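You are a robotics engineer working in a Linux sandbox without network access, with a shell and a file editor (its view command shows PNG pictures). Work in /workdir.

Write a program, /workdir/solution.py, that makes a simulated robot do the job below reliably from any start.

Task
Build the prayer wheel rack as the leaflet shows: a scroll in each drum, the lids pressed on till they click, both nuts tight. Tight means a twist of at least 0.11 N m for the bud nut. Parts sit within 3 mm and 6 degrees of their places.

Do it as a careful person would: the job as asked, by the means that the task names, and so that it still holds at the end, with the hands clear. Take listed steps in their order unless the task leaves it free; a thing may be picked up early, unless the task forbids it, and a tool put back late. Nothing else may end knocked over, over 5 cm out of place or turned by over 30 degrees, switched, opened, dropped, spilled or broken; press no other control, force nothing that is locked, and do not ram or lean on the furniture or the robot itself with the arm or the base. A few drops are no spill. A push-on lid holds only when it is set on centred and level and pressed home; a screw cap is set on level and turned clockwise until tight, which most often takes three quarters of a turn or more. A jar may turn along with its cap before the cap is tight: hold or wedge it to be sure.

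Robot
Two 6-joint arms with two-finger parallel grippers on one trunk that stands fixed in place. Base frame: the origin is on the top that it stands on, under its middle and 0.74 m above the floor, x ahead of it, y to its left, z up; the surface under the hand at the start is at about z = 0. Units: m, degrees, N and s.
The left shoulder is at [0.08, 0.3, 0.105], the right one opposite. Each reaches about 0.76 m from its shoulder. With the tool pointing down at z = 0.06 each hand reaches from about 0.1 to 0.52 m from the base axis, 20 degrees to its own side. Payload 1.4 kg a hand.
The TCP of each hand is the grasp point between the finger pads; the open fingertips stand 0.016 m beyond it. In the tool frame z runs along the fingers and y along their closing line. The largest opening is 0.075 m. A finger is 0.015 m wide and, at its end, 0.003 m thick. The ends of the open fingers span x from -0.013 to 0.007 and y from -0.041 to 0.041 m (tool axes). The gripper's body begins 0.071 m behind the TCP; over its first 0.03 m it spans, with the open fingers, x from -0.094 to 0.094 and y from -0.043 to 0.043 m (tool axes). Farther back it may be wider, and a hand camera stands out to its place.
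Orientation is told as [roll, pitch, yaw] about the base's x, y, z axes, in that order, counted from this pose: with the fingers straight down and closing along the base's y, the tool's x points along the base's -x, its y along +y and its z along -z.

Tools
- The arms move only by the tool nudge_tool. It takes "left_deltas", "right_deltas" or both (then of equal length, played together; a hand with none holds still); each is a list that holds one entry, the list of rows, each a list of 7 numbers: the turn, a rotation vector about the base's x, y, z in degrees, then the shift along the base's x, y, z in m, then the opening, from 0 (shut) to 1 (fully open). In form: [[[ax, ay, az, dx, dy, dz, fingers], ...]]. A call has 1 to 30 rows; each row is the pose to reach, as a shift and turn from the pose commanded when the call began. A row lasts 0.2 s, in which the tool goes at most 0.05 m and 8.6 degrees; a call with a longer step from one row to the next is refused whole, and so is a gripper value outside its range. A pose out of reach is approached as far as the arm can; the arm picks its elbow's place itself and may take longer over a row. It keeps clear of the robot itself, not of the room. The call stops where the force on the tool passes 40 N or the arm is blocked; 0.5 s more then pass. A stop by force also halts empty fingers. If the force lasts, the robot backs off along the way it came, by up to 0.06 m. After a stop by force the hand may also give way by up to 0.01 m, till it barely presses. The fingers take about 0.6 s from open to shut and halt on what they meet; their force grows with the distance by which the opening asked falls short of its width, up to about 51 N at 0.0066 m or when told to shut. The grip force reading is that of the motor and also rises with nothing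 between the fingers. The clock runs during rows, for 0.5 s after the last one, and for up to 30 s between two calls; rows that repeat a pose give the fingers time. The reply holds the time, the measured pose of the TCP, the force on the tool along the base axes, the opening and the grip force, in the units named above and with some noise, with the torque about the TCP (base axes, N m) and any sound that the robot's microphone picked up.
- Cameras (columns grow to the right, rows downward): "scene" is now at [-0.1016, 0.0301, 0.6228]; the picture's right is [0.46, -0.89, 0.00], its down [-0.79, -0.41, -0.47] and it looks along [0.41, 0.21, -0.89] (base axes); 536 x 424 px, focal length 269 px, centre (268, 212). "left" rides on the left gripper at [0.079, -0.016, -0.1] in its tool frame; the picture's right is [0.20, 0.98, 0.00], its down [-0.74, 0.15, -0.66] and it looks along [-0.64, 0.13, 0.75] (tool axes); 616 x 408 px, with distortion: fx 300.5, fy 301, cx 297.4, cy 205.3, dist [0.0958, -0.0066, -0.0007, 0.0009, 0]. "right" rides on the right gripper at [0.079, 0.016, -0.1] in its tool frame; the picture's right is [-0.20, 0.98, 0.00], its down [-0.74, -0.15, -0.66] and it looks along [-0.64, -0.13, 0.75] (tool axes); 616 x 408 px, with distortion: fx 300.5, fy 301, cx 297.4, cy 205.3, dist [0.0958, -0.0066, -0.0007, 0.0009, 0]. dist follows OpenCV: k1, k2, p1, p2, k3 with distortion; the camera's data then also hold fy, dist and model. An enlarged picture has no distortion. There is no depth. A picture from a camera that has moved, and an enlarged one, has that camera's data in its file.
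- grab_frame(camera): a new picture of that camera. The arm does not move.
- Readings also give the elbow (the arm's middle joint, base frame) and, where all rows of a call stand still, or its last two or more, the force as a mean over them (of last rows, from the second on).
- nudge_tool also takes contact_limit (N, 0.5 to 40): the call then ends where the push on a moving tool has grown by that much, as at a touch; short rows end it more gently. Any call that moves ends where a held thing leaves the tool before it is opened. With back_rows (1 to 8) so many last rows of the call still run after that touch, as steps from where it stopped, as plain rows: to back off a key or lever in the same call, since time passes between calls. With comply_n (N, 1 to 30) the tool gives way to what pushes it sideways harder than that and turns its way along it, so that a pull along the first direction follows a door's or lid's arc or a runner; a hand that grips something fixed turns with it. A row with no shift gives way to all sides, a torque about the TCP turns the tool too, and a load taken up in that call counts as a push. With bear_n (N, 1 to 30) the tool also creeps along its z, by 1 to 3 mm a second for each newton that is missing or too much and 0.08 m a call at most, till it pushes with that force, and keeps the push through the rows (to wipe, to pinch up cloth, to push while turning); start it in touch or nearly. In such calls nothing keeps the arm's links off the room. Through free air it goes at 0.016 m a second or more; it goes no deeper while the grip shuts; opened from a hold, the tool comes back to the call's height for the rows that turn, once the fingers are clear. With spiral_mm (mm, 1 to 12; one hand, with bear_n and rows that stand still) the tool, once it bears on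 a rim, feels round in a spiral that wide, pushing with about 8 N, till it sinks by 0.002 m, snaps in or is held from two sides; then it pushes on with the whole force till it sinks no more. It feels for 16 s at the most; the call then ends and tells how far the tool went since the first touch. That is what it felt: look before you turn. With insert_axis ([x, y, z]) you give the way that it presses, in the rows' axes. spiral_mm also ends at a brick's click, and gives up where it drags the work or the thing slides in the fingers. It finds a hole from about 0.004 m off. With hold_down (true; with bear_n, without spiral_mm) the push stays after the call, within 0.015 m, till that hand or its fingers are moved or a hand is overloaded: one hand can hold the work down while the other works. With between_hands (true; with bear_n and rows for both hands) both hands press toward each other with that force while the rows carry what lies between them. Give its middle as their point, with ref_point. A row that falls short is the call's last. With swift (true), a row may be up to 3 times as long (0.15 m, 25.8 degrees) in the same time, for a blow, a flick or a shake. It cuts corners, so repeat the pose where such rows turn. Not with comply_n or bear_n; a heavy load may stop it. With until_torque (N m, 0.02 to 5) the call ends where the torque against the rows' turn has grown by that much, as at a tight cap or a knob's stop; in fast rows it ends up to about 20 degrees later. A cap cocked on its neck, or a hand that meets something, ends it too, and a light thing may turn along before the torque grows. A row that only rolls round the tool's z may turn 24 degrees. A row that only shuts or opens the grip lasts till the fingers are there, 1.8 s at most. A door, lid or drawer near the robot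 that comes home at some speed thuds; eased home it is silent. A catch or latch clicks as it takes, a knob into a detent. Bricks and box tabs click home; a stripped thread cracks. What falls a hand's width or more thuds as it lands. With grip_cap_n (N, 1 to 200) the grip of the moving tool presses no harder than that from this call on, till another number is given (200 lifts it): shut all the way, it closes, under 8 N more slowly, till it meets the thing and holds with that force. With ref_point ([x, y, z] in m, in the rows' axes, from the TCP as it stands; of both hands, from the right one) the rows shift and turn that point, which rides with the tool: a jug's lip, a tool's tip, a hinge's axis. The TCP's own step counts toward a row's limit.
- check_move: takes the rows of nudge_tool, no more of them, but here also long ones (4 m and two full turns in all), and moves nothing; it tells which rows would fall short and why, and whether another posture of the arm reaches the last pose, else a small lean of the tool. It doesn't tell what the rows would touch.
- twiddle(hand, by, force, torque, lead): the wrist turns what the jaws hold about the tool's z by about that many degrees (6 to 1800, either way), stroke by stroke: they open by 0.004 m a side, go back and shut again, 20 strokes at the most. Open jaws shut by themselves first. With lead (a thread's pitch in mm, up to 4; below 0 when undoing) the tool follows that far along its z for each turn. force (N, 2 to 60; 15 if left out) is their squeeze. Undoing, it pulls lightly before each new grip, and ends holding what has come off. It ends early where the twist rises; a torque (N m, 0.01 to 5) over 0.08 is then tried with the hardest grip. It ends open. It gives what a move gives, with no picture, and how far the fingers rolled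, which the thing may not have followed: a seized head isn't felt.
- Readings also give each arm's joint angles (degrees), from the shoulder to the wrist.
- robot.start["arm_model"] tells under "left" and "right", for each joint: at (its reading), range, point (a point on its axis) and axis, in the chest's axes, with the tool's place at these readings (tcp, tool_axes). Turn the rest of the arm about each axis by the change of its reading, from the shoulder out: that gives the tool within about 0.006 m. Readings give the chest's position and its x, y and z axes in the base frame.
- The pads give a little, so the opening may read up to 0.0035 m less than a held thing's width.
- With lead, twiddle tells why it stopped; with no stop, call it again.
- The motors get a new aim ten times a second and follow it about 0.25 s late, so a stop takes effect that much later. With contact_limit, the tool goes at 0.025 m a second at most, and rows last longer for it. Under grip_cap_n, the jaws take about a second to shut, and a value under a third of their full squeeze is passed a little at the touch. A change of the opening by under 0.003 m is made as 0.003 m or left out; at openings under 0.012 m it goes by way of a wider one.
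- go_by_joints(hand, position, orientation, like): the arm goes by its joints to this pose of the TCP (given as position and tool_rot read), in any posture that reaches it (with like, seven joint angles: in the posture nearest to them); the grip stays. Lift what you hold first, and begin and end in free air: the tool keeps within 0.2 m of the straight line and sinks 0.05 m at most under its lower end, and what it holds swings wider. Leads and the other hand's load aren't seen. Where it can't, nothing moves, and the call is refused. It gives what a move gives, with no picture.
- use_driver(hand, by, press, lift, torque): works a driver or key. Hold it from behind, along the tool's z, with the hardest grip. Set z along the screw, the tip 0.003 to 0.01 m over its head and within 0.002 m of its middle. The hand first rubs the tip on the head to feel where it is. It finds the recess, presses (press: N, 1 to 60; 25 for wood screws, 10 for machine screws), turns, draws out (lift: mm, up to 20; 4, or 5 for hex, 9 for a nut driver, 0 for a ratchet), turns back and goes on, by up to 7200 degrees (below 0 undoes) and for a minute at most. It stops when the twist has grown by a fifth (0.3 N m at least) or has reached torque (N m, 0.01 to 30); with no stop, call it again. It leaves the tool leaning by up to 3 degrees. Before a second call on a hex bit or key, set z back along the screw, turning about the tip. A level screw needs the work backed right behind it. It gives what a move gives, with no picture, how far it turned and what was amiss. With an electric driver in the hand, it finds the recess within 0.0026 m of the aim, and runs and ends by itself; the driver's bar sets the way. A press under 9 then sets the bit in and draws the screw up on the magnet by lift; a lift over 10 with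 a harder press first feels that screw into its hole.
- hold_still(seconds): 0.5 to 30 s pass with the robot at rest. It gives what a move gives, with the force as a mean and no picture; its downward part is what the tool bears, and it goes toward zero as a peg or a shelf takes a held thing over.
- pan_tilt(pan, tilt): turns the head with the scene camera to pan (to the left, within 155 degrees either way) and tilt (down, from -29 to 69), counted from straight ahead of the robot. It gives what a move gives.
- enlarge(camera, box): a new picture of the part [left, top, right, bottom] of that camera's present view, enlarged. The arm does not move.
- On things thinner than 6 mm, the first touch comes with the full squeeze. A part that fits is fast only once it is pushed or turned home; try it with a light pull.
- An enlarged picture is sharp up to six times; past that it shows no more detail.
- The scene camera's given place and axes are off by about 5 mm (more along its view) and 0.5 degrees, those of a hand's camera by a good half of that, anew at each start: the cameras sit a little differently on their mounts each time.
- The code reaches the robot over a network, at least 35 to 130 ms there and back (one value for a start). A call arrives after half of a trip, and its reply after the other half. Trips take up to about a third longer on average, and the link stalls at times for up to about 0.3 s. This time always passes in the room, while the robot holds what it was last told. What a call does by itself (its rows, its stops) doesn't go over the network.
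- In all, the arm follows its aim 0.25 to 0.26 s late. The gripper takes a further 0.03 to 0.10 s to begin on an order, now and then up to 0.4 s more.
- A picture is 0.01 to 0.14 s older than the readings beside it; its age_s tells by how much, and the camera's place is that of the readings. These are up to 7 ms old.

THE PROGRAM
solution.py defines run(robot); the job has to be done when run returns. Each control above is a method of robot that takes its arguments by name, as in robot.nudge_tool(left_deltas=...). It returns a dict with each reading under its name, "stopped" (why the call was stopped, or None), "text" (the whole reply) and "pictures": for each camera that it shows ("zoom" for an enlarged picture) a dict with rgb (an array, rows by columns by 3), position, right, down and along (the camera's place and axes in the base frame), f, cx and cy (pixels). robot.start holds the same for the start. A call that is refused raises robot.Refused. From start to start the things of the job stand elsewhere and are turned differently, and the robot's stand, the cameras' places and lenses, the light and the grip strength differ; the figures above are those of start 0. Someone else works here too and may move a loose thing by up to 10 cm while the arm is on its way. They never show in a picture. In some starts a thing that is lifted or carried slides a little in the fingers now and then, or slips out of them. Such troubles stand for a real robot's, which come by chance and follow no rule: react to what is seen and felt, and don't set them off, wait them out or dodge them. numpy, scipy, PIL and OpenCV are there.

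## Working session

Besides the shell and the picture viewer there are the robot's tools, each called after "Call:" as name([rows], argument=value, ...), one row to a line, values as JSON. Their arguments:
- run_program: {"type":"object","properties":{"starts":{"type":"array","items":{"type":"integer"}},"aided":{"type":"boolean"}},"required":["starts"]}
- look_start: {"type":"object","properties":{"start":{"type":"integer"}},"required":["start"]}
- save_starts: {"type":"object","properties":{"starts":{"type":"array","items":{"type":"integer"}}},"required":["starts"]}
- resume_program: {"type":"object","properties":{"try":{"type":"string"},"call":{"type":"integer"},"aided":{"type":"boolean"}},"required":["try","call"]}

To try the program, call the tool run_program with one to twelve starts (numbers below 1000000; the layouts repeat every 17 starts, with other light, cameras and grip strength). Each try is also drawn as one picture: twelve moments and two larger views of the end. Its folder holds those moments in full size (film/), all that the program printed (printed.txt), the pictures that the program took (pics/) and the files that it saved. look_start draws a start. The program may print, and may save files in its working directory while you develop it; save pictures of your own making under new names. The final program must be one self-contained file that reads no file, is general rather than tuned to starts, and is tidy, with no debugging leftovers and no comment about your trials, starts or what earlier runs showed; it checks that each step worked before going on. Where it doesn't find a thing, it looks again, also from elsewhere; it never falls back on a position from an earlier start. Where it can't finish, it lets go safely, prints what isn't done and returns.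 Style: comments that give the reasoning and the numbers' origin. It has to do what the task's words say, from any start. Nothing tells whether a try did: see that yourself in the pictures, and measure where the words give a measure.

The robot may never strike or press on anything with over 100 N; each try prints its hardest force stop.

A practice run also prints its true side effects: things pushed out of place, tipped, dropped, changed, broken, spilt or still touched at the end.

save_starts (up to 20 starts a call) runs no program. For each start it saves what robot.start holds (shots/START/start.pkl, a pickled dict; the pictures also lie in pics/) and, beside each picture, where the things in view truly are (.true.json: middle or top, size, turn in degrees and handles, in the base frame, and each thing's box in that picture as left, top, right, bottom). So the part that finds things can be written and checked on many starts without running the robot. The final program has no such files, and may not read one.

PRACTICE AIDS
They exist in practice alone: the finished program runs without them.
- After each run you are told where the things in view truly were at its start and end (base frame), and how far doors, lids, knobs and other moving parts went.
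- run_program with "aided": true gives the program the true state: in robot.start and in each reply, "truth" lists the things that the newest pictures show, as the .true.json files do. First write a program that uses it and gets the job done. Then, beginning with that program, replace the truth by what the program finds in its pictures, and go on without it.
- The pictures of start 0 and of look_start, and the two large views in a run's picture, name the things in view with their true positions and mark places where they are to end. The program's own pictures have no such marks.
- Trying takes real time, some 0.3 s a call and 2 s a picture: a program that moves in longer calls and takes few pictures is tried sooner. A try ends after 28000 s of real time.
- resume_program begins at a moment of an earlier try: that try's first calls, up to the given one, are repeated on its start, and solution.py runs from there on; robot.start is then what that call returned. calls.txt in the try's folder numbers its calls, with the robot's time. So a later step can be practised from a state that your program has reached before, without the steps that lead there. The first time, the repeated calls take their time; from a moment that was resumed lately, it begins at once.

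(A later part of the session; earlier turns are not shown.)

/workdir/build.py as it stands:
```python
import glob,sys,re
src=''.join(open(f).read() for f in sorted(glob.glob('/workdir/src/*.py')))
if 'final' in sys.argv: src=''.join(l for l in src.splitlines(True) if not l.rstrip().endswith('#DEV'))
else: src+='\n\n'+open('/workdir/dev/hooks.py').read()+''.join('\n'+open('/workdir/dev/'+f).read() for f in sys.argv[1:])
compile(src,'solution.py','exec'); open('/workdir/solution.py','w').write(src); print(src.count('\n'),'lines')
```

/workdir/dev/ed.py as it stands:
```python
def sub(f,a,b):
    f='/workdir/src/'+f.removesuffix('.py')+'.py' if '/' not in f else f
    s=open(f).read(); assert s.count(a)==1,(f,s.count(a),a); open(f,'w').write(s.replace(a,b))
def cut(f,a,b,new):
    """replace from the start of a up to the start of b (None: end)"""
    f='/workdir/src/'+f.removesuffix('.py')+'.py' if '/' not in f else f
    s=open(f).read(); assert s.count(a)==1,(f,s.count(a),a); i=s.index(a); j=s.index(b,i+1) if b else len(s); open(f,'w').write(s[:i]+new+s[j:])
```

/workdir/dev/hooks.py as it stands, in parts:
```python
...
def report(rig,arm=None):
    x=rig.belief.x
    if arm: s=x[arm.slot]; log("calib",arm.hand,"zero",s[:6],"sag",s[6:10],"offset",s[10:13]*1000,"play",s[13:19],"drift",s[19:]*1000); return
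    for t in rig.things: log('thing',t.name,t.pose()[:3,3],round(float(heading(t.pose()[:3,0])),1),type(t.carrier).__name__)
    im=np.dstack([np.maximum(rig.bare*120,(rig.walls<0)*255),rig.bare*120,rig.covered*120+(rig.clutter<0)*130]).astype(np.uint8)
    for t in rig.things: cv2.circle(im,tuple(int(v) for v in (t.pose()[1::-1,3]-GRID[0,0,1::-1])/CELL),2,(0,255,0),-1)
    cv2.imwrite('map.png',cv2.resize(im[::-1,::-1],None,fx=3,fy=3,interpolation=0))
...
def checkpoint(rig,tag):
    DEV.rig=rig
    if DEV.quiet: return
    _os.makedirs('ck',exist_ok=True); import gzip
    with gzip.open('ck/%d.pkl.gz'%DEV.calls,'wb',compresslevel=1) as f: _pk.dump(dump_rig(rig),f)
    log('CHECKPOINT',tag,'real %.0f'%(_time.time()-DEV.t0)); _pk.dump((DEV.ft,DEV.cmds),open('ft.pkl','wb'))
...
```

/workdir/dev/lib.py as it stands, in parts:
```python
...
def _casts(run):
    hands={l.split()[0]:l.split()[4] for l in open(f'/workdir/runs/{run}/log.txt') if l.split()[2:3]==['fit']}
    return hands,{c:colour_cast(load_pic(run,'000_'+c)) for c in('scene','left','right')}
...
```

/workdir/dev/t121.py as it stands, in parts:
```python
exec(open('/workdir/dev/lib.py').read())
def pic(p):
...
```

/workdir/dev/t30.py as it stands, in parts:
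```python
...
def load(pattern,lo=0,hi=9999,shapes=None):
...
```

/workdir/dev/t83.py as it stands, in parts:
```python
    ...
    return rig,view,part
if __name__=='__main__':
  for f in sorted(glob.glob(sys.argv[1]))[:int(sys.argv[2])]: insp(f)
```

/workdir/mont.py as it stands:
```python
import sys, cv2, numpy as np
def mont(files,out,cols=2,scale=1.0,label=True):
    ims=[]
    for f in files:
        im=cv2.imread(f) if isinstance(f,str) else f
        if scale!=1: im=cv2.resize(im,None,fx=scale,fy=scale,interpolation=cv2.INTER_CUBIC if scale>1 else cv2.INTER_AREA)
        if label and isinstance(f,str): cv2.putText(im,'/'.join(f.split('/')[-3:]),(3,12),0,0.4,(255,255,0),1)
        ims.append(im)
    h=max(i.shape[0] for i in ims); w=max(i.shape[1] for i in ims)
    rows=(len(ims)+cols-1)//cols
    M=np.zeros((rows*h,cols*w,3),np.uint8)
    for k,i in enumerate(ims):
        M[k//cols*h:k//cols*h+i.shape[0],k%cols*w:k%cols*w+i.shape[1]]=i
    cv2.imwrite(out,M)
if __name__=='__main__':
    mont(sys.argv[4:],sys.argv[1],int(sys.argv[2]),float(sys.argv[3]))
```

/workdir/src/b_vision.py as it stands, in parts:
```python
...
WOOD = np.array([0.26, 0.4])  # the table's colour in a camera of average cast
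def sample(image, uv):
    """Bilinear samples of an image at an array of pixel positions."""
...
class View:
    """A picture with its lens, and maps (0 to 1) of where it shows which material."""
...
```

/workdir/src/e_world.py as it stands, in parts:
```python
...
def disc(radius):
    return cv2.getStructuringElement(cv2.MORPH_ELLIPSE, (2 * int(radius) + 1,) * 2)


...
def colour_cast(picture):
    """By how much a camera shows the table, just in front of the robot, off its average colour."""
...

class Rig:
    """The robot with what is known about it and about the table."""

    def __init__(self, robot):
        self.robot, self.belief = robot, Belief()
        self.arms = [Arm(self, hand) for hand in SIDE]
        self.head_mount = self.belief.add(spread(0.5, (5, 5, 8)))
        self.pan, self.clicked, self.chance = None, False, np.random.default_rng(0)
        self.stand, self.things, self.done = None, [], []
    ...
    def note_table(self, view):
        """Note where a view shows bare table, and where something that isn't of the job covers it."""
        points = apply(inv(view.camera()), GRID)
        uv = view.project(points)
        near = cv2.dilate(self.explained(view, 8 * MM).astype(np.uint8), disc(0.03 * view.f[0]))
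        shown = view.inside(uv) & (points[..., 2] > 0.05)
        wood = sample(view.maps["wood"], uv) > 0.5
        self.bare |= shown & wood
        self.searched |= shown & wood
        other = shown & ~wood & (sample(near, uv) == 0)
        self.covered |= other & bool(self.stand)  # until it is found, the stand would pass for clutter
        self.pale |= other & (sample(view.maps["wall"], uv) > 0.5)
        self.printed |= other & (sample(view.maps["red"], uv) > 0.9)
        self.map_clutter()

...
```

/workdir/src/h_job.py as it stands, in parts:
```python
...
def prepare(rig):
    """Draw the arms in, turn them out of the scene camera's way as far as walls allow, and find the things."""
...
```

View /workdir/dev/o.png

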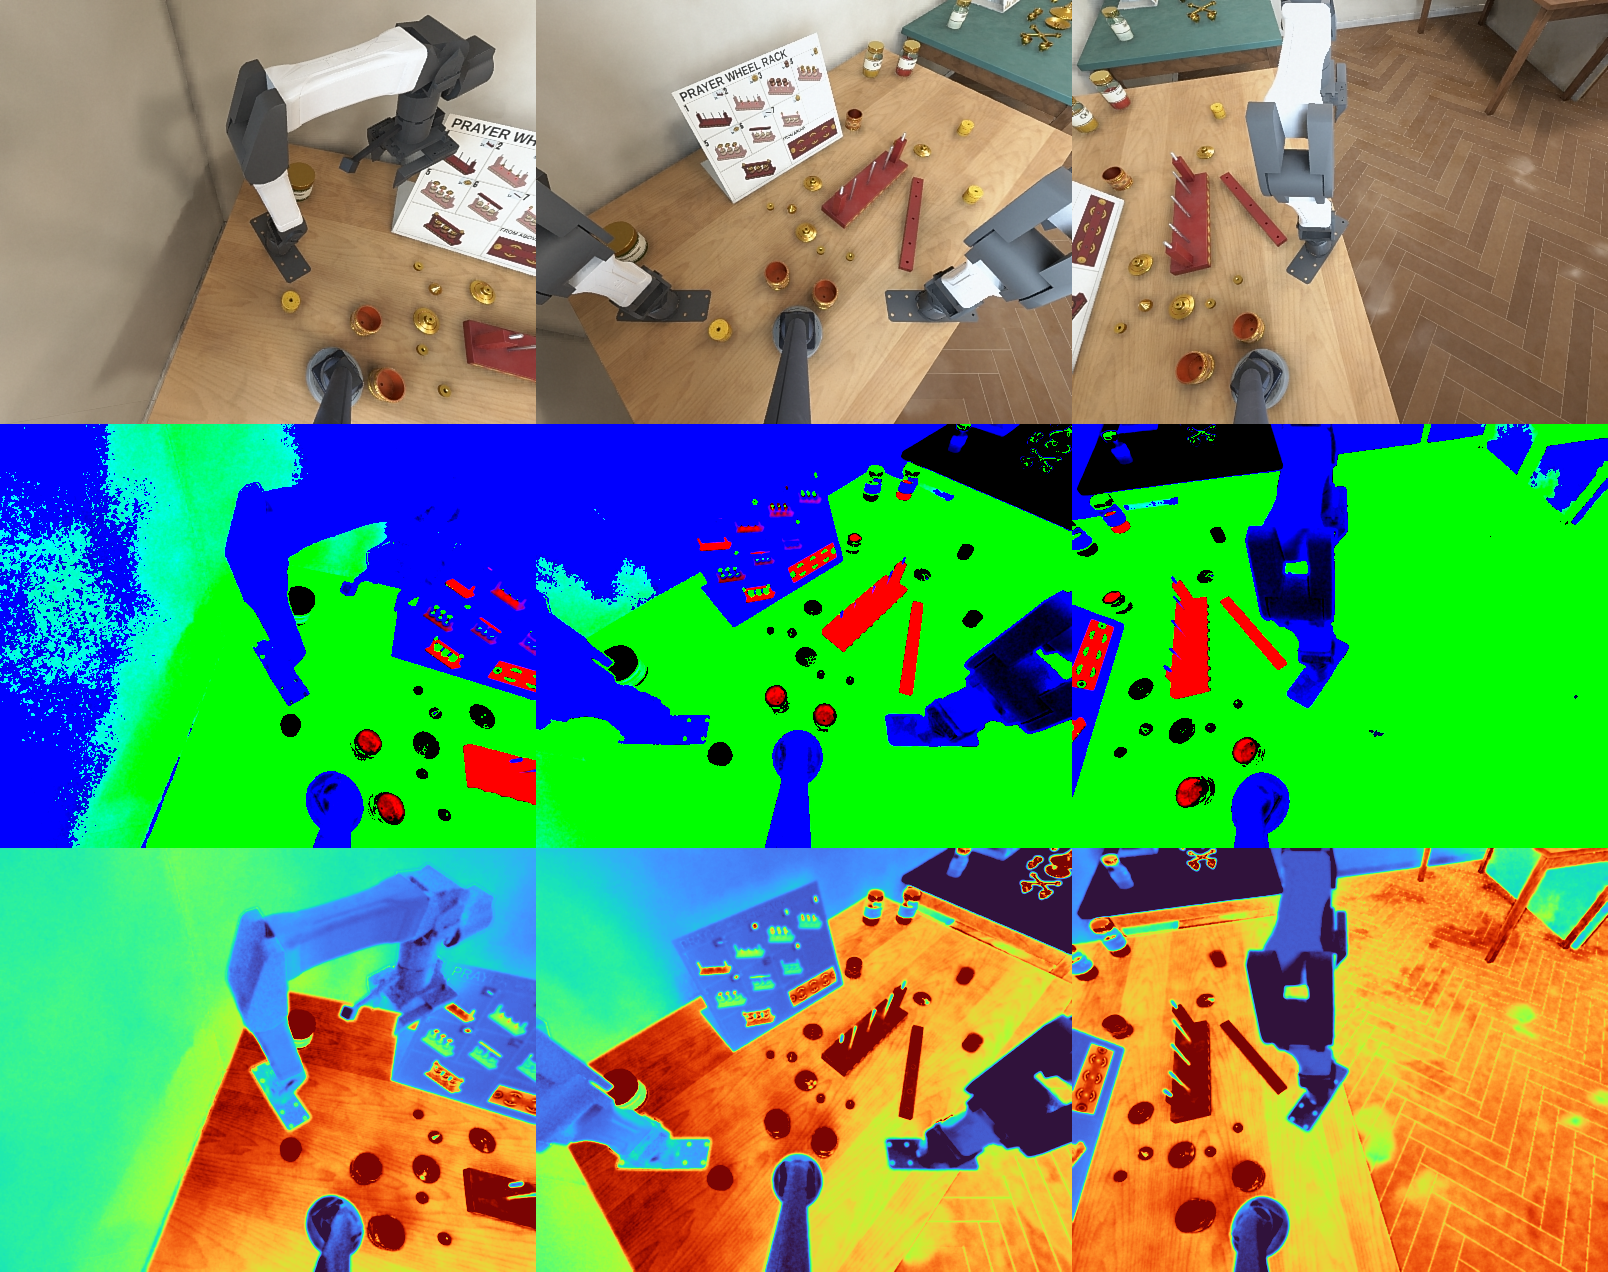

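```bash
cd /workdir && sed -n 47,62p dev/lib.py; cat > dev/t122.py <<'EOF'
exec(open('/workdir/dev/lib.py').read())
def pic(p):
    d=json.load(open(p.replace('.png','.json'))); d['rgb']=cv2.cvtColor(cv2.imread(p),cv2.COLOR_BGR2RGB); return d
def patches(v):
    w=cv2.GaussianBlur(v.warmth,(0,0),1.0)
    even=cv2.morphologyEx(w,cv2.MORPH_GRADIENT,disc(3))<0.15
    n,labels=cv2.connectedComponents(even.astype(np.uint8))
    area=np.bincount(labels.ravel()); mean=np.bincount(labels.ravel(),w.ravel())/area
    return labels,area,mean,w
if __name__=='__main__':
  for run in sorted(glob.glob('/workdir/runs/'+sys.argv[1])):
    ps=sorted(glob.glob(run+'/pics/0[0-8][0-9]_*.png'))
    if len(ps)<8: continue
    casts={n:colour_cast(pic(run+f'/pics/000_{n}.png')) for n in ('scene','left','right')}
    out={'scene':[],'hand':[]}
    for p in ps:
        cam=p.split('_')[-1][:-4]
        if cam=='zoom': continue
        labels,area,mean,w=patches(View(pic(p),casts[cam]))
        for k in np.flatnonzero(area>5000):
            if k and 0.28<mean[k]<0.6: out['scene' if cam=='scene' else 'hand'].append('%s:%.2f/%.2f'%(p.split('/')[-1][:3],mean[k],np.percentile(w[labels==k],95)))
    print(run[-12:],'L%d'%(int(run.split('start')[1])%17),' '.join(out['scene']),'|',' '.join(out['hand']))
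EOF
OMP_NUM_THREADS=1 python dev/t122.py '03[369]*'
```

```text
def load_fit(f,balanced=True):
    pic,name,prior,T,cov,oth,share,good=pickle.load(open(f,'rb')); pic['rgb']=cv2.imdecode(pic['rgb'],1); vw=View(pic,cast_of(f) if balanced else (0,0))
    S=lambda s: assembly(pic.get('done',[])) if s=='stand' else SHAPES[s] if isinstance(s,str) else finger_shapes(s)
    return vw,S(name) if name!='fingers' else None,prior,T,cov,[(p,S(s)) for p,s in oth]
def marks(vw,T,k=2,crop=None):
    im=cv2.resize(vw.picture['rgb'][:,:,::-1],None,fx=k,fy=k,interpolation=cv2.INTER_CUBIC); Fl=fit.last
    for p,w in zip(vw.project(apply(T,Fl['P'])),Fl['w']): cv2.circle(im,tuple(int(x) for x in np.round(((p+.5)*k-.5)*8)),10,(0,255,0) if w>.5 else (255,0,255),-1,cv2.LINE_AA,3)
    return im if crop is None else im[int(crop[1]*k):int(crop[3]*k),int(crop[0]*k):int(crop[2]*k)]
def load_pic(run,name):
    j=json.load(open(f'/workdir/runs/{run}/pics/{name}.json')); j['rgb']=cv2.imread(f'/workdir/runs/{run}/pics/{name}.png')[:,:,::-1].copy(); return j
def load_ck(run,n):
    import gzip; return load_rig(None,pickle.load(gzip.open(f'/workdir/runs/{run}/ck/{n}.pkl.gz')))
def pic_names(run):
    L=[l.split() for l in open(f'/workdir/runs/{run}/calls.txt')]
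    pics=sorted(glob.glob(f'/workdir/runs/{run}/pics/*.png'),key=lambda f:int(os.path.basename(f).split('_')[0]))[3:]
    return dict(zip([int(l[0]) for l in L if len(l)>3 and l[3] in('grab_frame','enlarge')],[os.path.basename(p)[:-4] for p in pics]))
033_start163 L10 000:0.59/0.70 005:0.57/0.69 011:0.58/0.70 017:0.58/0.71 035:0.60/0.71 048:0.58/0.70 072:0.58/0.70 | 070:0.43/0.82 081:0.36/0.70 081:0.29/0.40 086:0.31/0.57
033_start164 L11 005:0.58/0.69 010:0.60/0.70 059:0.59/0.70 089:0.58/0.69 | 078:0.59/0.70
033_start166 L13 000:0.59/0.71 005:0.58/0.69 046:0.59/0.70 069:0.58/0.70 088:0.58/0.70 | 058:0.56/0.65 058:0.31/0.66 062:0.55/0.61 067:0.53/0.61
033_start167 L14  | 000:0.32/0.40 001:0.32/0.40 064:0.32/0.34 073:0.30/0.47 086:0.32/0.62
033_start174 L4 000:0.59/0.72 005:0.58/0.70 029:0.54/0.71 042:0.58/0.70 085:0.58/0.70 | 000:0.57/0.66 001:0.48/0.65 049:0.38/0.65 053:0.46/0.68 058:0.59/0.76 058:0.56/0.60 058:0.30/0.55 073:0.29/0.48 078:0.57/0.66 083:0.50/0.56
033_start195 L8 000:0.58/0.70 006:0.58/0.70 028:0.54/0.71 043:0.58/0.70 082:0.57/0.70 | 000:0.45/0.59 001:0.45/0.58 049:0.30/0.60 058:0.29/0.58 070:0.47/0.54 070:0.60/0.89 075:0.51/0.57 079:0.54/0.82
036_start187 L0 005:0.59/0.70 061:0.59/0.71 | 000:0.29/0.40 001:0.29/0.40
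036_start189 L2 000:0.59/0.75 005:0.58/0.71 010:0.42/0.72 016:0.43/0.72 029:0.39/0.70 041:0.58/0.71 059:0.38/0.66 079:0.58/0.71 | 048:0.49/0.61 048:0.60/0.69 052:0.50/0.60 057:0.59/0.65 067:0.36/0.38 077:0.50/0.87 083:0.28/0.37
036_start192 L5  | 000:0.29/0.36 001:0.28/0.35 075:0.57/0.98 086:0.33/0.68
036_start196 L9 000:0.30/0.33 032:0.59/0.71 083:0.60/0.70 | 000:0.53/0.73 001:0.53/0.72
036_start198 L11 005:0.59/0.69 062:0.59/0.69 | 
036_start203 L16 000:0.58/0.71 006:0.57/0.70 029:0.60/0.72 045:0.57/0.70 083:0.57/0.70 | 000:0.45/0.69 000:0.55/0.68 001:0.54/0.67 007:0.45/0.69 071:0.56/0.65 076:0.58/0.65
039_start199 L12 005:0.58/0.69 010:0.58/0.70 016:0.59/0.70 032:0.58/0.70 | 
039_start205 L1 005:0.58/0.69 011:0.60/0.70 057:0.58/0.69 087:0.59/0.70 | 075:0.56/0.67
039_start206 L2 005:0.58/0.69 049:0.58/0.69 | 
039_start207 L3 000:0.58/0.70 005:0.57/0.69 010:0.60/0.71 016:0.60/0.70 032:0.60/0.71 | 000:0.49/0.74 006:0.49/0.74
039_start208 L4 000:0.59/0.72 005:0.58/0.70 031:0.59/0.71 044:0.58/0.70 088:0.58/0.70 | 000:0.40/0.65 001:0.41/0.65 052:0.34/0.63 056:0.39/0.70 062:0.58/0.64 062:0.32/0.57 062:0.54/0.62 086:0.41/0.52
039_start210 L6 005:0.58/0.69 010:0.60/0.70 016:0.60/0.70 032:0.59/0.69 043:0.58/0.69 067:0.59/0.70 | 000:0.30/0.39 001:0.30/0.39 078:0.35/0.69 083:0.31/0.66 087:0.29/0.64
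039_start211 L7 005:0.58/0.69 010:0.60/0.70 016:0.60/0.71 069:0.58/0.70 | 000:0.38/0.42 006:0.38/0.43
039_start212 L8 000:0.59/0.71 006:0.58/0.70 029:0.55/0.72 045:0.58/0.70 084:0.57/0.70 | 000:0.43/0.69 000:0.50/0.64 001:0.50/0.64 052:0.29/0.61 056:0.59/0.97 061:0.29/0.64 072:0.53/0.60 072:0.58/0.63 077:0.57/0.63 082:0.59/0.89 082:0.29/0.45
039_start214 L10 005:0.56/0.70 | 
039_start217 L13 000:0.57/0.70 005:0.57/0.70 011:0.60/0.70 017:0.60/0.70 032:0.58/0.70 042:0.57/0.70 | 
039_start219 L15 010:0.30/0.42 016:0.31/0.42 029:0.43/0.46 065:0.30/0.42 | 053:0.57/0.65 058:0.57/0.65 063:0.54/0.63 084:0.54/0.96
039_start220 L16 000:0.57/0.70 006:0.57/0.70 030:0.58/0.71 046:0.57/0.70 | 000:0.46/0.69 007:0.46/0.69
```

```bash
cd /workdir && python - <<'EOF'
import sys; sys.path.insert(0,'/workdir/dev')
from ed import *
sub('e_world','''class Rig:''','''def plain(view):
    """In warm light a wall comes close to the table's colour, but there is still a step between the
    two. This marks the regions, bounded by such steps, of which next to nothing is as warm as wood."""
    warmth = cv2.GaussianBlur(view.warmth, (0, 0), 1)
    even = cv2.morphologyEx(warmth, cv2.MORPH_GRADIENT, disc(3)) < 0.15  # the step is 0.3 to 0.4
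    labels = cv2.connectedComponents(even.astype(np.uint8))[1]
    surplus = np.bincount(labels.ravel(), (warmth.ravel() > WOOD.sum() - 0.1) - 0.1)
    return (even & (surplus[labels] < 0)).astype(np.float32)


class Rig:''')
sub('e_world','''        wood = sample(view.maps["wood"], uv) > 0.5
        self.bare |= shown & wood
''','''        tinted = view.maps["wood"] * plain(view)
        wood = sample(view.maps["wood"] - tinted, uv) > 0.5
        self.bare |= shown & wood & ((self.walls > 0) | (not view.arm))  # the scene camera knows walls best
''')
sub('e_world','''(sample(view.maps["wall"], uv) > 0.5)''','''(sample(view.maps["wall"] + tinted, uv) > 0.5)''')
EOF
cat > dev/x_prep.py <<'EOF'
def run(robot):
    rig = Rig(robot)
    prepare(rig)
    report(rig); checkpoint(rig, "end")
EOF
python build.py x_prep.py
```

```text
2654 lines
```

Call:
run_program(starts=[219,5104,5108,5115,5116,5121,5125,5132,5133,5149], aided=true)

```text
start 219: the program ran to its end; ended at 92 s after 97 calls; force stops 0; side effects: none; picture: runs/043_start219/film.png
truly, at the start (base frame, m): wheel stand middle [0.386, -0.192, 0.066], turned -45.0 degrees; bearing bush middle [0.193, -0.055, 0.005], turned 122.0 degrees; wheel drum middle [0.121, 0.048, 0.024], turned -47.0 degrees; paper scroll middle [0.005, 0.161, 0.019], turned 179.0 degrees; bearing bush middle [0.323, 0.079, 0.005], turned 7.0 degrees; wheel drum middle [0.079, -0.059, 0.024], turned 157.0 degrees; paper scroll middle [0.355, -0.483, 0.019], turned -104.0 degrees; bearing bush middle [0.176, -0.128, 0.005], turned -146.0 degrees; wheel drum middle [0.659, -0.18, 0.024], turned -155.0 degrees; paper scroll middle [0.627, -0.549, 0.019], turned -25.0 degrees; top rail middle [0.28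, -0.303, 0.008], turned -18.0 degrees; drum lid middle [0.242, -0.019, 0.013], turned -51.0 degrees; drum lid middle [0.403, -0.039, 0.013], turned 99.0 degrees; drum lid middle [0.536, -0.389, 0.013], turned 148.0 degrees; bud nut middle [0.313, 0.02, 0.014], turned -55.0 degrees; bud nut middle [0.567, -0.316, 0.014], turned -97.0 degrees
truly, at the end (base frame, m): wheel stand middle [0.386, -0.192, 0.066], turned -45.0 degrees; bearing bush middle [0.193, -0.055, 0.005], turned 122.0 degrees; wheel drum middle [0.121, 0.048, 0.024], turned -47.0 degrees; bearing bush middle [0.323, 0.079, 0.005], turned 7.0 degrees; wheel drum middle [0.079, -0.059, 0.024], turned 157.0 degrees; paper scroll middle [0.355, -0.483, 0.019], turned -104.0 degrees; bearing bush middle [0.176, -0.128, 0.005], turned -146.0 degrees; wheel drum middle [0.659, -0.18, 0.024], turned -155.0 degrees; paper scroll middle [0.627, -0.549, 0.019], turned -25.0 degrees; top rail middle [0.28, -0.303, 0.008], turned -18.0 degrees; drum lid middle [0.242, -0.019, 0.013], turned -51.0 degrees; drum lid middle [0.403, -0.039, 0.013], turned 99.0 degrees; drum lid middle [0.536, -0.389, 0.013], turned 148.0 degrees; bud nut middle [0.313, 0.02, 0.014], turned -55.0 degrees; bud nut middle [0.567, -0.316, 0.014], turned -97.0 degrees

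start 5104: the program ran to its end; ended at 84 s after 81 calls; force stops 0; side effects: none; picture: runs/043_start5104/film.png
truly, at the start (base frame, m): wheel stand middle [0.362, -0.205, 0.066], turned -47.0 degrees; bearing bush middle [0.387, -0.111, 0.005], turned -160.0 degrees; wheel drum middle [0.16, -0.015, 0.024], turned -84.0 degrees; paper scroll middle [0.074, 0.072, 0.019], turned 55.0 degrees; bearing bush middle [0.206, -0.273, 0.005], turned 86.0 degrees; wheel drum middle [0.013, -0.175, 0.024], turned -52.0 degrees; paper scroll middle [0.301, -0.39, 0.019], turned -20.0 degrees; bearing bush middle [0.517, -0.402, 0.005], turned -88.0 degrees; wheel drum middle [0.752, -0.379, 0.024], turned 121.0 degrees; paper scroll middle [0.48, -0.173, 0.019], turned -163.0 degrees; top rail middle [0.31, -0.276, 0.008], turned 136.0 degrees; drum lid middle [0.077, -0.058, 0.013], turned 176.0 degrees; drum lid middle [0.658, -0.226, 0.013], turned 98.0 degrees; drum lid middle [0.571, -0.5, 0.013], turned -127.0 degrees; bud nut middle [0.243, -0.036, 0.014], turned 117.0 degrees; bud nut middle [0.656, -0.537, 0.014], turned -126.0 degrees
truly, at the end (base frame, m): wheel stand middle [0.362, -0.205, 0.066], turned -47.0 degrees; bearing bush middle [0.387, -0.111, 0.005], turned -160.0 degrees; wheel drum middle [0.16, -0.015, 0.024], turned -84.0 degrees; paper scroll middle [0.074, 0.072, 0.019], turned 55.0 degrees; bearing bush middle [0.206, -0.273, 0.005], turned 86.0 degrees; wheel drum middle [0.013, -0.175, 0.024], turned -52.0 degrees; paper scroll middle [0.301, -0.39, 0.019], turned -20.0 degrees; bearing bush middle [0.517, -0.402, 0.005], turned -88.0 degrees; wheel drum middle [0.752, -0.379, 0.024], turned 121.0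 degrees; paper scroll middle [0.48, -0.173, 0.019], turned -163.0 degrees; top rail middle [0.31, -0.276, 0.008], turned 136.0 degrees; drum lid middle [0.077, -0.058, 0.013], turned 176.0 degrees; drum lid middle [0.658, -0.226, 0.013], turned 98.0 degrees; drum lid middle [0.571, -0.5, 0.013], turned -127.0 degrees; bud nut middle [0.243, -0.036, 0.014], turned 117.0 degrees; bud nut middle [0.656, -0.537, 0.014], turned -126.0 degrees

start 5108: the program ran to its end; ended at 74 s after 83 calls; force stops 0; side effects: none; picture: runs/043_start5108/film.png
truly, at the start (base frame, m): wheel stand middle [0.44, -0.235, 0.066], turned -49.0 degrees; wheel drum middle [-0.072, -0.083, 0.024], turned -138.0 degrees; paper scroll middle [0.029, -0.142, 0.019], turned 66.0 degrees; bearing bush middle [0.404, -0.021, 0.005], turned -45.0 degrees; wheel drum middle [0.179, -0.06, 0.024], turned -73.0 degrees; paper scroll middle [0.583, -0.437, 0.019], turned 102.0 degrees; wheel drum middle [0.668, -0.67, 0.024], turned 79.0 degrees; paper scroll middle [0.513, -0.482, 0.019], turned 47.0 degrees; top rail middle [0.275, -0.387, 0.008], turned 10.0 degrees; drum lid middle [0.257, 0.112, 0.013], turned 32.0 degrees; drum lid middle [0.684, -0.543, 0.013], turned -97.0 degrees; drum lid middle [0.652, -0.311, 0.013], turned -178.0 degrees; bud nut middle [0.271, -0.112, 0.014], turned 104.0 degrees; bud nut middle [0.419, -0.426, 0.014], turned 46.0 degrees; lid middle [0.265, 0.35, 0.065], turned -45.0 degrees; beeswax tin middle [0.265, 0.35, 0.035], turned -45.0 degrees
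truly, at the end (base frame, m): wheel stand middle [0.44, -0.235, 0.066], turned -49.0 degrees; bearing bush middle [0.43, -0.105, 0.005], turned 169.0 degrees; wheel drum middle [-0.072, -0.083, 0.024], turned -138.0 degrees; paper scroll middle [0.029, -0.142, 0.019], turned 66.0 degrees; bearing bush middle [0.404, -0.021, 0.005], turned -45.0 degrees; wheel drum middle [0.179, -0.06, 0.024], turned -73.0 degrees; paper scroll middle [0.583, -0.437, 0.019], turned 102.0 degrees; bearing bush middle [0.505, -0.418, 0.005], turned -164.0 degrees; wheel drum middle [0.668, -0.67, 0.024], turned 79.0 degrees; paper scroll middle [0.513, -0.482, 0.019], turned 47.0 degrees; top rail middle [0.275, -0.387, 0.008], turned 10.0 degrees; drum lid middle [0.257, 0.112, 0.013], turned 32.0 degrees; drum lid middle [0.684, -0.543, 0.013], turned -97.0 degrees; drum lid middle [0.652, -0.311, 0.013], turned -178.0 degrees; bud nut middle [0.271, -0.112, 0.014], turned 104.0 degrees; bud nut middle [0.419, -0.426, 0.014], turned 46.0 degrees

start 5115: the program ran to its end; ended at 85 s after 93 calls; force stops 0; side effects: none; picture: runs/043_start5115/film.png
truly, at the start (base frame, m): wheel stand middle [0.386, -0.192, 0.066], turned -45.0 degrees; bearing bush middle [0.193, -0.055, 0.005], turned 122.0 degrees; wheel drum middle [0.121, 0.048, 0.024], turned -47.0 degrees; paper scroll middle [0.005, 0.161, 0.019], turned 179.0 degrees; bearing bush middle [0.323, 0.079, 0.005], turned 7.0 degrees; wheel drum middle [0.079, -0.059, 0.024], turned 157.0 degrees; paper scroll middle [0.355, -0.483, 0.019], turned -104.0 degrees; bearing bush middle [0.176, -0.128, 0.005], turned -146.0 degrees; wheel drum middle [0.659, -0.18, 0.024], turned -155.0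 degrees; paper scroll middle [0.627, -0.549, 0.019], turned -25.0 degrees; top rail middle [0.28, -0.303, 0.008], turned -18.0 degrees; drum lid middle [0.242, -0.019, 0.013], turned -51.0 degrees; drum lid middle [0.403, -0.039, 0.013], turned 99.0 degrees; drum lid middle [0.536, -0.389, 0.013], turned 148.0 degrees; bud nut middle [0.313, 0.02, 0.014], turned -55.0 degrees; bud nut middle [0.567, -0.316, 0.014], turned -97.0 degrees
truly, at the end (base frame, m): wheel stand middle [0.386, -0.192, 0.066], turned -45.0 degrees; bearing bush middle [0.193, -0.055, 0.005], turned 122.0 degrees; wheel drum middle [0.121, 0.048, 0.024], turned -47.0 degrees; paper scroll middle [0.005, 0.161, 0.019], turned 179.0 degrees; bearing bush middle [0.323, 0.079, 0.005], turned 7.0 degrees; wheel drum middle [0.079, -0.059, 0.024], turned 157.0 degrees; paper scroll middle [0.355, -0.483, 0.019], turned -104.0 degrees; bearing bush middle [0.176, -0.128, 0.005], turned -146.0 degrees; wheel drum middle [0.659, -0.18, 0.024], turned -155.0 degrees; paper scroll middle [0.627, -0.549, 0.019], turned -25.0 degrees; top rail middle [0.28, -0.303, 0.008], turned -18.0 degrees; drum lid middle [0.242, -0.019, 0.013], turned -51.0 degrees; drum lid middle [0.403, -0.039, 0.013], turned 99.0 degrees; drum lid middle [0.536, -0.389, 0.013], turned 148.0 degrees; bud nut middle [0.313, 0.02, 0.014], turned -55.0 degrees; bud nut middle [0.567, -0.316, 0.014], turned -97.0 degrees

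start 5116: the program ran to its end; ended at 72 s after 76 calls; force stops 0; side effects: none; picture: runs/043_start5116/film.png
truly, at the start (base frame, m): wheel stand middle [0.456, -0.239, 0.066], turned -47.0 degrees; bearing bush middle [0.358, -0.074, 0.005], turned 33.0 degrees; wheel drum middle [0.185, -0.052, 0.024], turned 60.0 degrees; paper scroll middle [0.057, -0.125, 0.019], turned -88.0 degrees; bearing bush middle [0.273, -0.042, 0.005], turned -82.0 degrees; wheel drum middle [0.428, -0.05, 0.024], turned -76.0 degrees; paper scroll middle [0.333, -0.37, 0.019], turned -31.0 degrees; bearing bush middle [0.63, -0.291, 0.005], turned -160.0 degrees; wheel drum middle [0.708, -0.567, 0.024], turned -121.0 degrees; paper scroll middle [0.462, -0.521, 0.019], turned -133.0 degrees; top rail middle [0.381, -0.28, 0.008], turned -45.0 degrees; drum lid middle [0.248, 0.018, 0.013], turned 48.0 degrees; drum lid middle [0.539, -0.471, 0.013], turned 101.0 degrees; drum lid middle [0.653, -0.432, 0.013], turned -85.0 degrees; bud nut middle [0.265, -0.358, 0.014], turned -35.0 degrees; lid middle [0.265, 0.35, 0.065], turned -45.0 degrees
truly, at the end (base frame, m): wheel stand middle [0.456, -0.239, 0.066], turned -47.0 degrees; bearing bush middle [0.358, -0.074, 0.005], turned 33.0 degrees; wheel drum middle [0.185, -0.052, 0.024], turned 60.0 degrees; paper scroll middle [0.057, -0.125, 0.019], turned -88.0 degrees; bearing bush middle [0.273, -0.042, 0.005], turned -82.0 degrees; wheel drum middle [0.428, -0.05, 0.024], turned -76.0 degrees; paper scroll middle [0.333, -0.37, 0.019], turned -31.0 degrees; bearing bush middle [0.63, -0.291, 0.005], turned -160.0 degrees; wheel drum middle [0.708, -0.567, 0.024], turned -121.0 degrees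; paper scroll middle [0.462, -0.521, 0.019], turned -133.0 degrees; top rail middle [0.381, -0.28, 0.008], turned -45.0 degrees; drum lid middle [0.248, 0.018, 0.013], turned 48.0 degrees; drum lid middle [0.539, -0.471, 0.013], turned 101.0 degrees; drum lid middle [0.653, -0.432, 0.013], turned -85.0 degrees; bud nut middle [0.265, -0.358, 0.014], turned -35.0 degrees; bud nut middle [0.792, -0.472, 0.014], turned -168.0 degrees

start 5121: the program ran to its end; ended at 73 s after 77 calls; force stops 0; side effects: none; picture: runs/043_start5121/film.png
truly, at the start (base frame, m): wheel stand middle [0.362, -0.205, 0.066], turned -47.0 degrees; bearing bush middle [0.387, -0.111, 0.005], turned -160.0 degrees; wheel drum middle [0.16, -0.015, 0.024], turned -84.0 degrees; paper scroll middle [0.074, 0.072, 0.019], turned 55.0 degrees; bearing bush middle [0.206, -0.273, 0.005], turned 86.0 degrees; wheel drum middle [0.013, -0.175, 0.024], turned -52.0 degrees; paper scroll middle [0.301, -0.39, 0.019], turned -20.0 degrees; wheel drum middle [0.752, -0.379, 0.024], turned 121.0 degrees; paper scroll middle [0.48, -0.173, 0.019], turned -163.0 degrees; top rail middle [0.31, -0.276, 0.008], turned 136.0 degrees; drum lid middle [0.077, -0.058, 0.013], turned 176.0 degrees; drum lid middle [0.658, -0.226, 0.013], turned 98.0 degrees; drum lid middle [0.571, -0.5, 0.013], turned -127.0 degrees; bud nut middle [0.243, -0.036, 0.014], turned 117.0 degrees; bud nut middle [0.656, -0.537, 0.014], turned -126.0 degrees; lid middle [0.194, 0.421, 0.065], turned -45.0 degrees
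truly, at the end (base frame, m): wheel stand middle [0.362, -0.205, 0.066], turned -47.0 degrees; bearing bush middle [0.387, -0.111, 0.005], turned -160.0 degrees; wheel drum middle [0.16, -0.015, 0.024], turned -84.0 degrees; paper scroll middle [0.074, 0.072, 0.019], turned 55.0 degrees; bearing bush middle [0.206, -0.273, 0.005], turned 86.0 degrees; wheel drum middle [0.013, -0.175, 0.024], turned -52.0 degrees; paper scroll middle [0.301, -0.39, 0.019], turned -20.0 degrees; bearing bush middle [0.517, -0.402, 0.005], turned -88.0 degrees; wheel drum middle [0.752, -0.379, 0.024], turned 121.0 degrees; paper scroll middle [0.48, -0.173, 0.019], turned -163.0 degrees; top rail middle [0.31, -0.276, 0.008], turned 136.0 degrees; drum lid middle [0.077, -0.058, 0.013], turned 176.0 degrees; drum lid middle [0.658, -0.226, 0.013], turned 98.0 degrees; drum lid middle [0.571, -0.5, 0.013], turned -127.0 degrees; bud nut middle [0.243, -0.036, 0.014], turned 117.0 degrees; bud nut middle [0.656, -0.537, 0.014], turned -126.0 degrees

start 5125: the program ran to its end; ended at 73 s after 80 calls; force stops 0; side effects: none; picture: runs/043_start5125/film.png
truly, at the start (base frame, m): wheel stand middle [0.44, -0.235, 0.066], turned -49.0 degrees; bearing bush middle [0.43, -0.105, 0.005], turned 169.0 degrees; wheel drum middle [-0.072, -0.083, 0.024], turned -138.0 degrees; paper scroll middle [0.029, -0.142, 0.019], turned 66.0 degrees; bearing bush middle [0.404, -0.021, 0.005], turned -45.0 degrees; wheel drum middle [0.179, -0.06, 0.024], turned -73.0 degrees; paper scroll middle [0.583, -0.437, 0.019], turned 102.0 degrees; wheel drum middle [0.668, -0.67, 0.024], turned 79.0 degrees; paper scroll middle [0.513, -0.482, 0.019], turned 47.0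 degrees; top rail middle [0.275, -0.387, 0.008], turned 10.0 degrees; drum lid middle [0.257, 0.112, 0.013], turned 32.0 degrees; drum lid middle [0.684, -0.543, 0.013], turned -97.0 degrees; drum lid middle [0.652, -0.311, 0.013], turned -178.0 degrees; bud nut middle [0.271, -0.112, 0.014], turned 104.0 degrees; bud nut middle [0.419, -0.426, 0.014], turned 46.0 degrees; lid middle [0.265, 0.35, 0.065], turned -45.0 degrees
truly, at the end (base frame, m): wheel stand middle [0.44, -0.235, 0.066], turned -49.0 degrees; bearing bush middle [0.43, -0.105, 0.005], turned 169.0 degrees; wheel drum middle [-0.072, -0.083, 0.024], turned -138.0 degrees; paper scroll middle [0.029, -0.142, 0.019], turned 66.0 degrees; bearing bush middle [0.404, -0.021, 0.005], turned -45.0 degrees; wheel drum middle [0.179, -0.06, 0.024], turned -73.0 degrees; paper scroll middle [0.583, -0.437, 0.019], turned 102.0 degrees; bearing bush middle [0.505, -0.418, 0.005], turned -164.0 degrees; wheel drum middle [0.668, -0.67, 0.024], turned 79.0 degrees; paper scroll middle [0.513, -0.482, 0.019], turned 47.0 degrees; top rail middle [0.275, -0.387, 0.008], turned 10.0 degrees; drum lid middle [0.257, 0.112, 0.013], turned 32.0 degrees; drum lid middle [0.684, -0.543, 0.013], turned -97.0 degrees; drum lid middle [0.652, -0.311, 0.013], turned -178.0 degrees; bud nut middle [0.271, -0.112, 0.014], turned 104.0 degrees; bud nut middle [0.419, -0.426, 0.014], turned 46.0 degrees

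start 5132: the program ran to its end; ended at 90 s after 88 calls; force stops 0; side effects: none; picture: runs/043_start5132/film.png
truly, at the start (base frame, m): wheel stand middle [0.386, -0.192, 0.066], turned -45.0 degrees; bearing bush middle [0.193, -0.055, 0.005], turned 122.0 degrees; wheel drum middle [0.121, 0.048, 0.024], turned -47.0 degrees; paper scroll middle [0.005, 0.161, 0.019], turned 179.0 degrees; bearing bush middle [0.323, 0.079, 0.005], turned 7.0 degrees; wheel drum middle [0.079, -0.059, 0.024], turned 157.0 degrees; paper scroll middle [0.355, -0.483, 0.019], turned -104.0 degrees; bearing bush middle [0.176, -0.128, 0.005], turned -146.0 degrees; wheel drum middle [0.659, -0.18, 0.024], turned -155.0 degrees; paper scroll middle [0.627, -0.549, 0.019], turned -25.0 degrees; top rail middle [0.28, -0.303, 0.008], turned -18.0 degrees; drum lid middle [0.242, -0.019, 0.013], turned -51.0 degrees; drum lid middle [0.403, -0.039, 0.013], turned 99.0 degrees; drum lid middle [0.536, -0.389, 0.013], turned 148.0 degrees; bud nut middle [0.313, 0.02, 0.014], turned -55.0 degrees; bud nut middle [0.567, -0.316, 0.014], turned -97.0 degrees
truly, at the end (base frame, m): wheel stand middle [0.386, -0.192, 0.066], turned -45.0 degrees; bearing bush middle [0.193, -0.055, 0.005], turned 122.0 degrees; wheel drum middle [0.121, 0.048, 0.024], turned -47.0 degrees; paper scroll middle [0.005, 0.161, 0.019], turned 179.0 degrees; bearing bush middle [0.323, 0.079, 0.005], turned 7.0 degrees; wheel drum middle [0.079, -0.059, 0.024], turned 157.0 degrees; paper scroll middle [0.355, -0.483, 0.019], turned -104.0 degrees; bearing bush middle [0.176, -0.128, 0.005], turned -146.0 degrees; wheel drum middle [0.659, -0.18, 0.024], turned -155.0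 degrees; paper scroll middle [0.627, -0.549, 0.019], turned -25.0 degrees; top rail middle [0.28, -0.303, 0.008], turned -18.0 degrees; drum lid middle [0.242, -0.019, 0.013], turned -51.0 degrees; drum lid middle [0.403, -0.039, 0.013], turned 99.0 degrees; drum lid middle [0.536, -0.389, 0.013], turned 148.0 degrees; bud nut middle [0.313, 0.02, 0.014], turned -55.0 degrees; bud nut middle [0.567, -0.316, 0.014], turned -97.0 degrees

start 5133: the program ran to its end; ended at 82 s after 84 calls; force stops 0; side effects: none; picture: runs/043_start5133/film.png
truly, at the start (base frame, m): wheel stand middle [0.456, -0.239, 0.066], turned -47.0 degrees; bearing bush middle [0.358, -0.074, 0.005], turned 33.0 degrees; wheel drum middle [0.185, -0.052, 0.024], turned 60.0 degrees; paper scroll middle [0.057, -0.125, 0.019], turned -88.0 degrees; bearing bush middle [0.273, -0.042, 0.005], turned -82.0 degrees; wheel drum middle [0.428, -0.05, 0.024], turned -76.0 degrees; paper scroll middle [0.333, -0.37, 0.019], turned -31.0 degrees; bearing bush middle [0.63, -0.291, 0.005], turned -160.0 degrees; wheel drum middle [0.708, -0.567, 0.024], turned -121.0 degrees; paper scroll middle [0.462, -0.521, 0.019], turned -133.0 degrees; top rail middle [0.381, -0.28, 0.008], turned -45.0 degrees; drum lid middle [0.248, 0.018, 0.013], turned 48.0 degrees; drum lid middle [0.539, -0.471, 0.013], turned 101.0 degrees; drum lid middle [0.653, -0.432, 0.013], turned -85.0 degrees; bud nut middle [0.265, -0.358, 0.014], turned -35.0 degrees; lid middle [0.265, 0.35, 0.065], turned -45.0 degrees
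truly, at the end (base frame, m): wheel stand middle [0.456, -0.239, 0.066], turned -47.0 degrees; bearing bush middle [0.358, -0.074, 0.005], turned 33.0 degrees; wheel drum middle [0.185, -0.052, 0.024], turned 60.0 degrees; paper scroll middle [0.057, -0.125, 0.019], turned -88.0 degrees; bearing bush middle [0.273, -0.042, 0.005], turned -82.0 degrees; wheel drum middle [0.428, -0.05, 0.024], turned -76.0 degrees; paper scroll middle [0.333, -0.37, 0.019], turned -31.0 degrees; bearing bush middle [0.63, -0.291, 0.005], turned -160.0 degrees; wheel drum middle [0.708, -0.567, 0.024], turned -121.0 degrees; paper scroll middle [0.462, -0.521, 0.019], turned -133.0 degrees; top rail middle [0.381, -0.28, 0.008], turned -45.0 degrees; drum lid middle [0.248, 0.018, 0.013], turned 48.0 degrees; drum lid middle [0.539, -0.471, 0.013], turned 101.0 degrees; drum lid middle [0.653, -0.432, 0.013], turned -85.0 degrees; bud nut middle [0.265, -0.358, 0.014], turned -35.0 degrees; bud nut middle [0.792, -0.472, 0.014], turned -168.0 degrees

start 5149: the program ran to its end; ended at 90 s after 93 calls; force stops 0; side effects: none; picture: runs/043_start5149/film.png
truly, at the start (base frame, m): wheel stand middle [0.386, -0.192, 0.066], turned -45.0 degrees; bearing bush middle [0.193, -0.055, 0.005], turned 122.0 degrees; wheel drum middle [0.121, 0.048, 0.024], turned -47.0 degrees; paper scroll middle [0.005, 0.161, 0.019], turned 179.0 degrees; bearing bush middle [0.323, 0.079, 0.005], turned 7.0 degrees; wheel drum middle [0.079, -0.059, 0.024], turned 157.0 degrees; paper scroll middle [0.355, -0.483, 0.019], turned -104.0 degrees; bearing bush middle [0.176, -0.128, 0.005], turned -146.0 degrees; wheel drum middle [0.659, -0.18, 0.024], turned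 -155.0 degrees; paper scroll middle [0.627, -0.549, 0.019], turned -25.0 degrees; top rail middle [0.28, -0.303, 0.008], turned -18.0 degrees; drum lid middle [0.242, -0.019, 0.013], turned -51.0 degrees; drum lid middle [0.403, -0.039, 0.013], turned 99.0 degrees; drum lid middle [0.536, -0.389, 0.013], turned 148.0 degrees; bud nut middle [0.313, 0.02, 0.014], turned -55.0 degrees; bud nut middle [0.567, -0.316, 0.014], turned -97.0 degrees
truly, at the end (base frame, m): wheel stand middle [0.386, -0.192, 0.066], turned -45.0 degrees; bearing bush middle [0.193, -0.055, 0.005], turned 122.0 degrees; wheel drum middle [0.121, 0.048, 0.024], turned -47.0 degrees; bearing bush middle [0.323, 0.079, 0.005], turned 7.0 degrees; wheel drum middle [0.079, -0.059, 0.024], turned 157.0 degrees; paper scroll middle [0.355, -0.483, 0.019], turned -104.0 degrees; bearing bush middle [0.176, -0.128, 0.005], turned -146.0 degrees; wheel drum middle [0.659, -0.18, 0.024], turned -155.0 degrees; paper scroll middle [0.627, -0.549, 0.019], turned -25.0 degrees; top rail middle [0.28, -0.303, 0.008], turned -18.0 degrees; drum lid middle [0.242, -0.019, 0.013], turned -51.0 degrees; drum lid middle [0.403, -0.039, 0.013], turned 99.0 degrees; drum lid middle [0.536, -0.389, 0.013], turned 148.0 degrees; bud nut middle [0.313, 0.02, 0.014], turned -55.0 degrees; bud nut middle [0.567, -0.316, 0.014], turned -97.0 degrees
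```

```bash
cd /workdir; cp -r src bak/src_043; python - <<'EOF'
import cv2,numpy as np,glob
ims=[]
for p in sorted(glob.glob('runs/043*/map.png')):
    n=int(p.split('start')[1].split('/')[0])
    im=cv2.imread(p)[:,:500]; im=np.ascontiguousarray(im); cv2.putText(im,'%d L%d'%(n,n%17),(5,20),0,0.6,(0,255,255),2); ims.append(cv2.resize(im,None,fx=.67,fy=.67,interpolation=cv2.INTER_AREA))
cv2.imwrite('dev/o.png',np.vstack([np.hstack(ims[i:i+5]) for i in range(0,len(ims),5)]))
EOF
for r in runs/043*; do echo -n "$(grep -c ' thing ' $r/log.txt)/$(grep -c -E 'leant|stopped' $r/log.txt) "; done
```

```text
24/0 16/0 16/0 17/0 16/0 16/0 16/0 17/0 16/0 18/0 
```

View /workdir/dev/o.png

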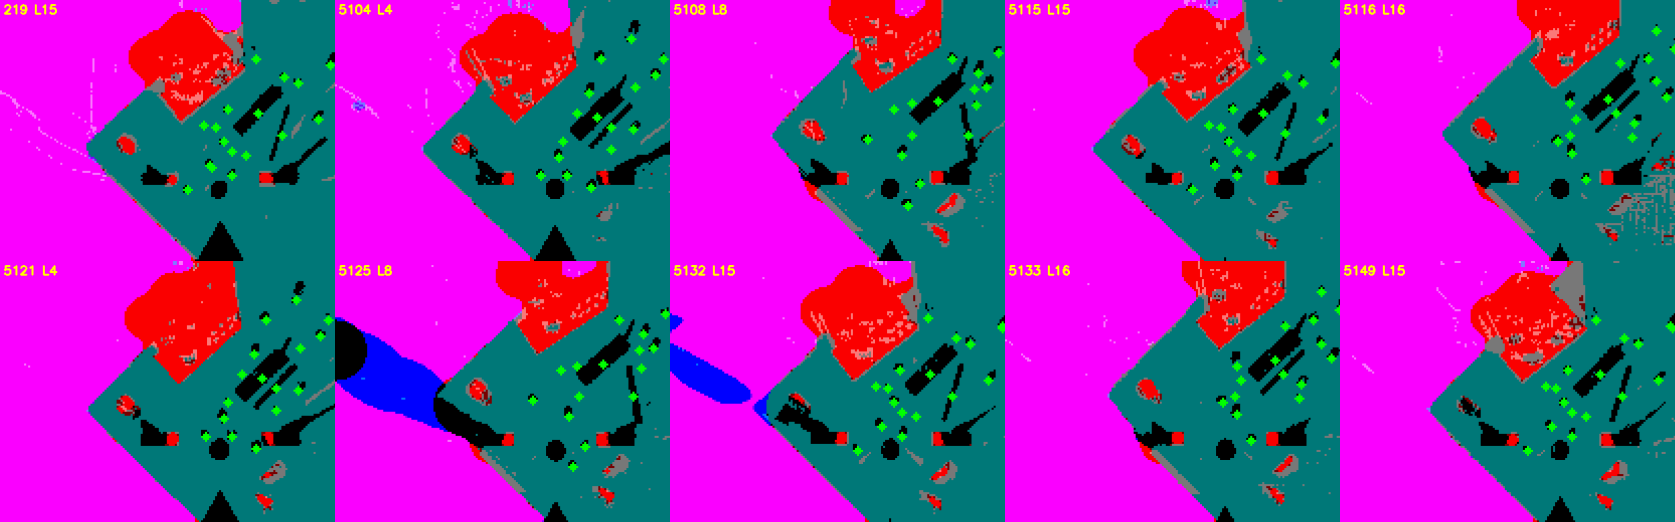

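```bash
cd /workdir && for r in 219 5115 5132 5149; do echo == $r; grep -E " found " runs/043_start$r/log.txt | awk '{printf "%s:%s %s %s | ", $1,$4,$5$6,$7}' | cut -c1-900; echo; done; grep -c ' thing ' runs/039_start219/log.txt
```

```text
== 219
16:drum [0.0648 -0.059 | 17:drum [0.10650.0478 0.024 | 18:lid [0.3911 -0.0405 | 19:lid [0.2304 -0.0202 | 20:scroll [-0.0080.1599 0.0185] | 21:bush [0.164 -0.1298 | 22:bush [0.1808 -0.0573 | 24:nut [0.30160.0182 0.0135] | 25:bush [0.31110.0777 0.0045] | 29:stand [0.3763 -0.1811 | 30:rail [0.2711 -0.2925 | 32:scroll [0.3467 -0.4735 | 33:scroll [0.6176 -0.5381 | 34:drum [0.6483 -0.1691 | 35:lid [0.5272 -0.3787 | 36:scroll [-0.00440.1707 0.0185] | 37:drum [0.07 -0.0492 | 38:drum [0.11220.0587 0.024 | 39:lid [0.2332 -0.0085 | 40:bush [0.167 -0.1175 | 41:bush [0.1837 -0.0451 | 42:lid [0.3938 -0.0288 | 43:bush [0.31360.0894 0.0045] | 95:nut [0.5663 -0.3137 | 

== 5115
16:stand [0.3878 -0.1835 | 16:rail [0.283 -0.2956 | 17:drum [0.0784 -0.0546 | 18:drum [0.11940.0538 0.024 | 19:lid [0.4027 -0.0307 | 20:lid [0.2416 -0.0123 | 21:scroll [0.00140.1653 0.0185] | 24:bush [0.1764 -0.1221 | 25:nut [0.31250.0272 0.0135] | 26:bush [0.1923 -0.0495 | 27:bush [0.32130.0868 0.0045] | 32:scroll [0.3612 -0.4773 | 33:scroll [0.6333 -0.5388 | 34:drum [0.6603 -0.1693 | 35:lid [0.5409 -0.3804 | 81:scroll [0.6225 -0.549 | 92:nut [0.5707 -0.3082 | 

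== 5132
16:stand [0.395 -0.2037 | 16:rail [0.2819 -0.318 | 17:drum [0.0806 -0.0661 | 18:drum [0.12370.0434 0.024 | 19:lid [0.2457 -0.0251 | 20:scroll [0.00560.1575 0.0185] | 21:lid [0.4077 -0.046 | 23:bush [0.1785 -0.1353 | 25:nut [0.31720.0138 0.0135] | 26:bush [0.1952 -0.0621 | 27:bush [0.32640.0736 0.0045] | 32:scroll [0.3568 -0.4904 | 33:drum [0.6652 -0.1862 | 34:scroll [0.6281 -0.5567 | 35:lid [0.5395 -0.396 | 81:scroll [0.6183 -0.5576 | 86:nut [0.5688 -0.3229 | 

== 5149
17:drum [0.0708 -0.0613 | 18:drum [0.11170.0462 0.024 | 19:lid [0.3954 -0.0419 | 20:lid [0.2349 -0.0219 | 21:scroll [-0.00370.1586 0.0185] | 24:bush [0.1683 -0.1312 | 25:nut [0.30590.0167 0.0135] | 26:bush [0.185 -0.0587 | 27:bush [0.31560.0763 0.0045] | 31:stand [0.3802 -0.1875 | 32:rail [0.2734 -0.2983 | 34:scroll [0.3485 -0.4789 | 35:drum [0.6526 -0.175 | 36:scroll [0.6197 -0.5438 | 37:lid [0.5297 -0.3845 | 38:scroll [-0.00210.1667 0.0185] | 86:scroll [0.6194 -0.551 | 91:nut [0.5662 -0.3156 | 

22
```

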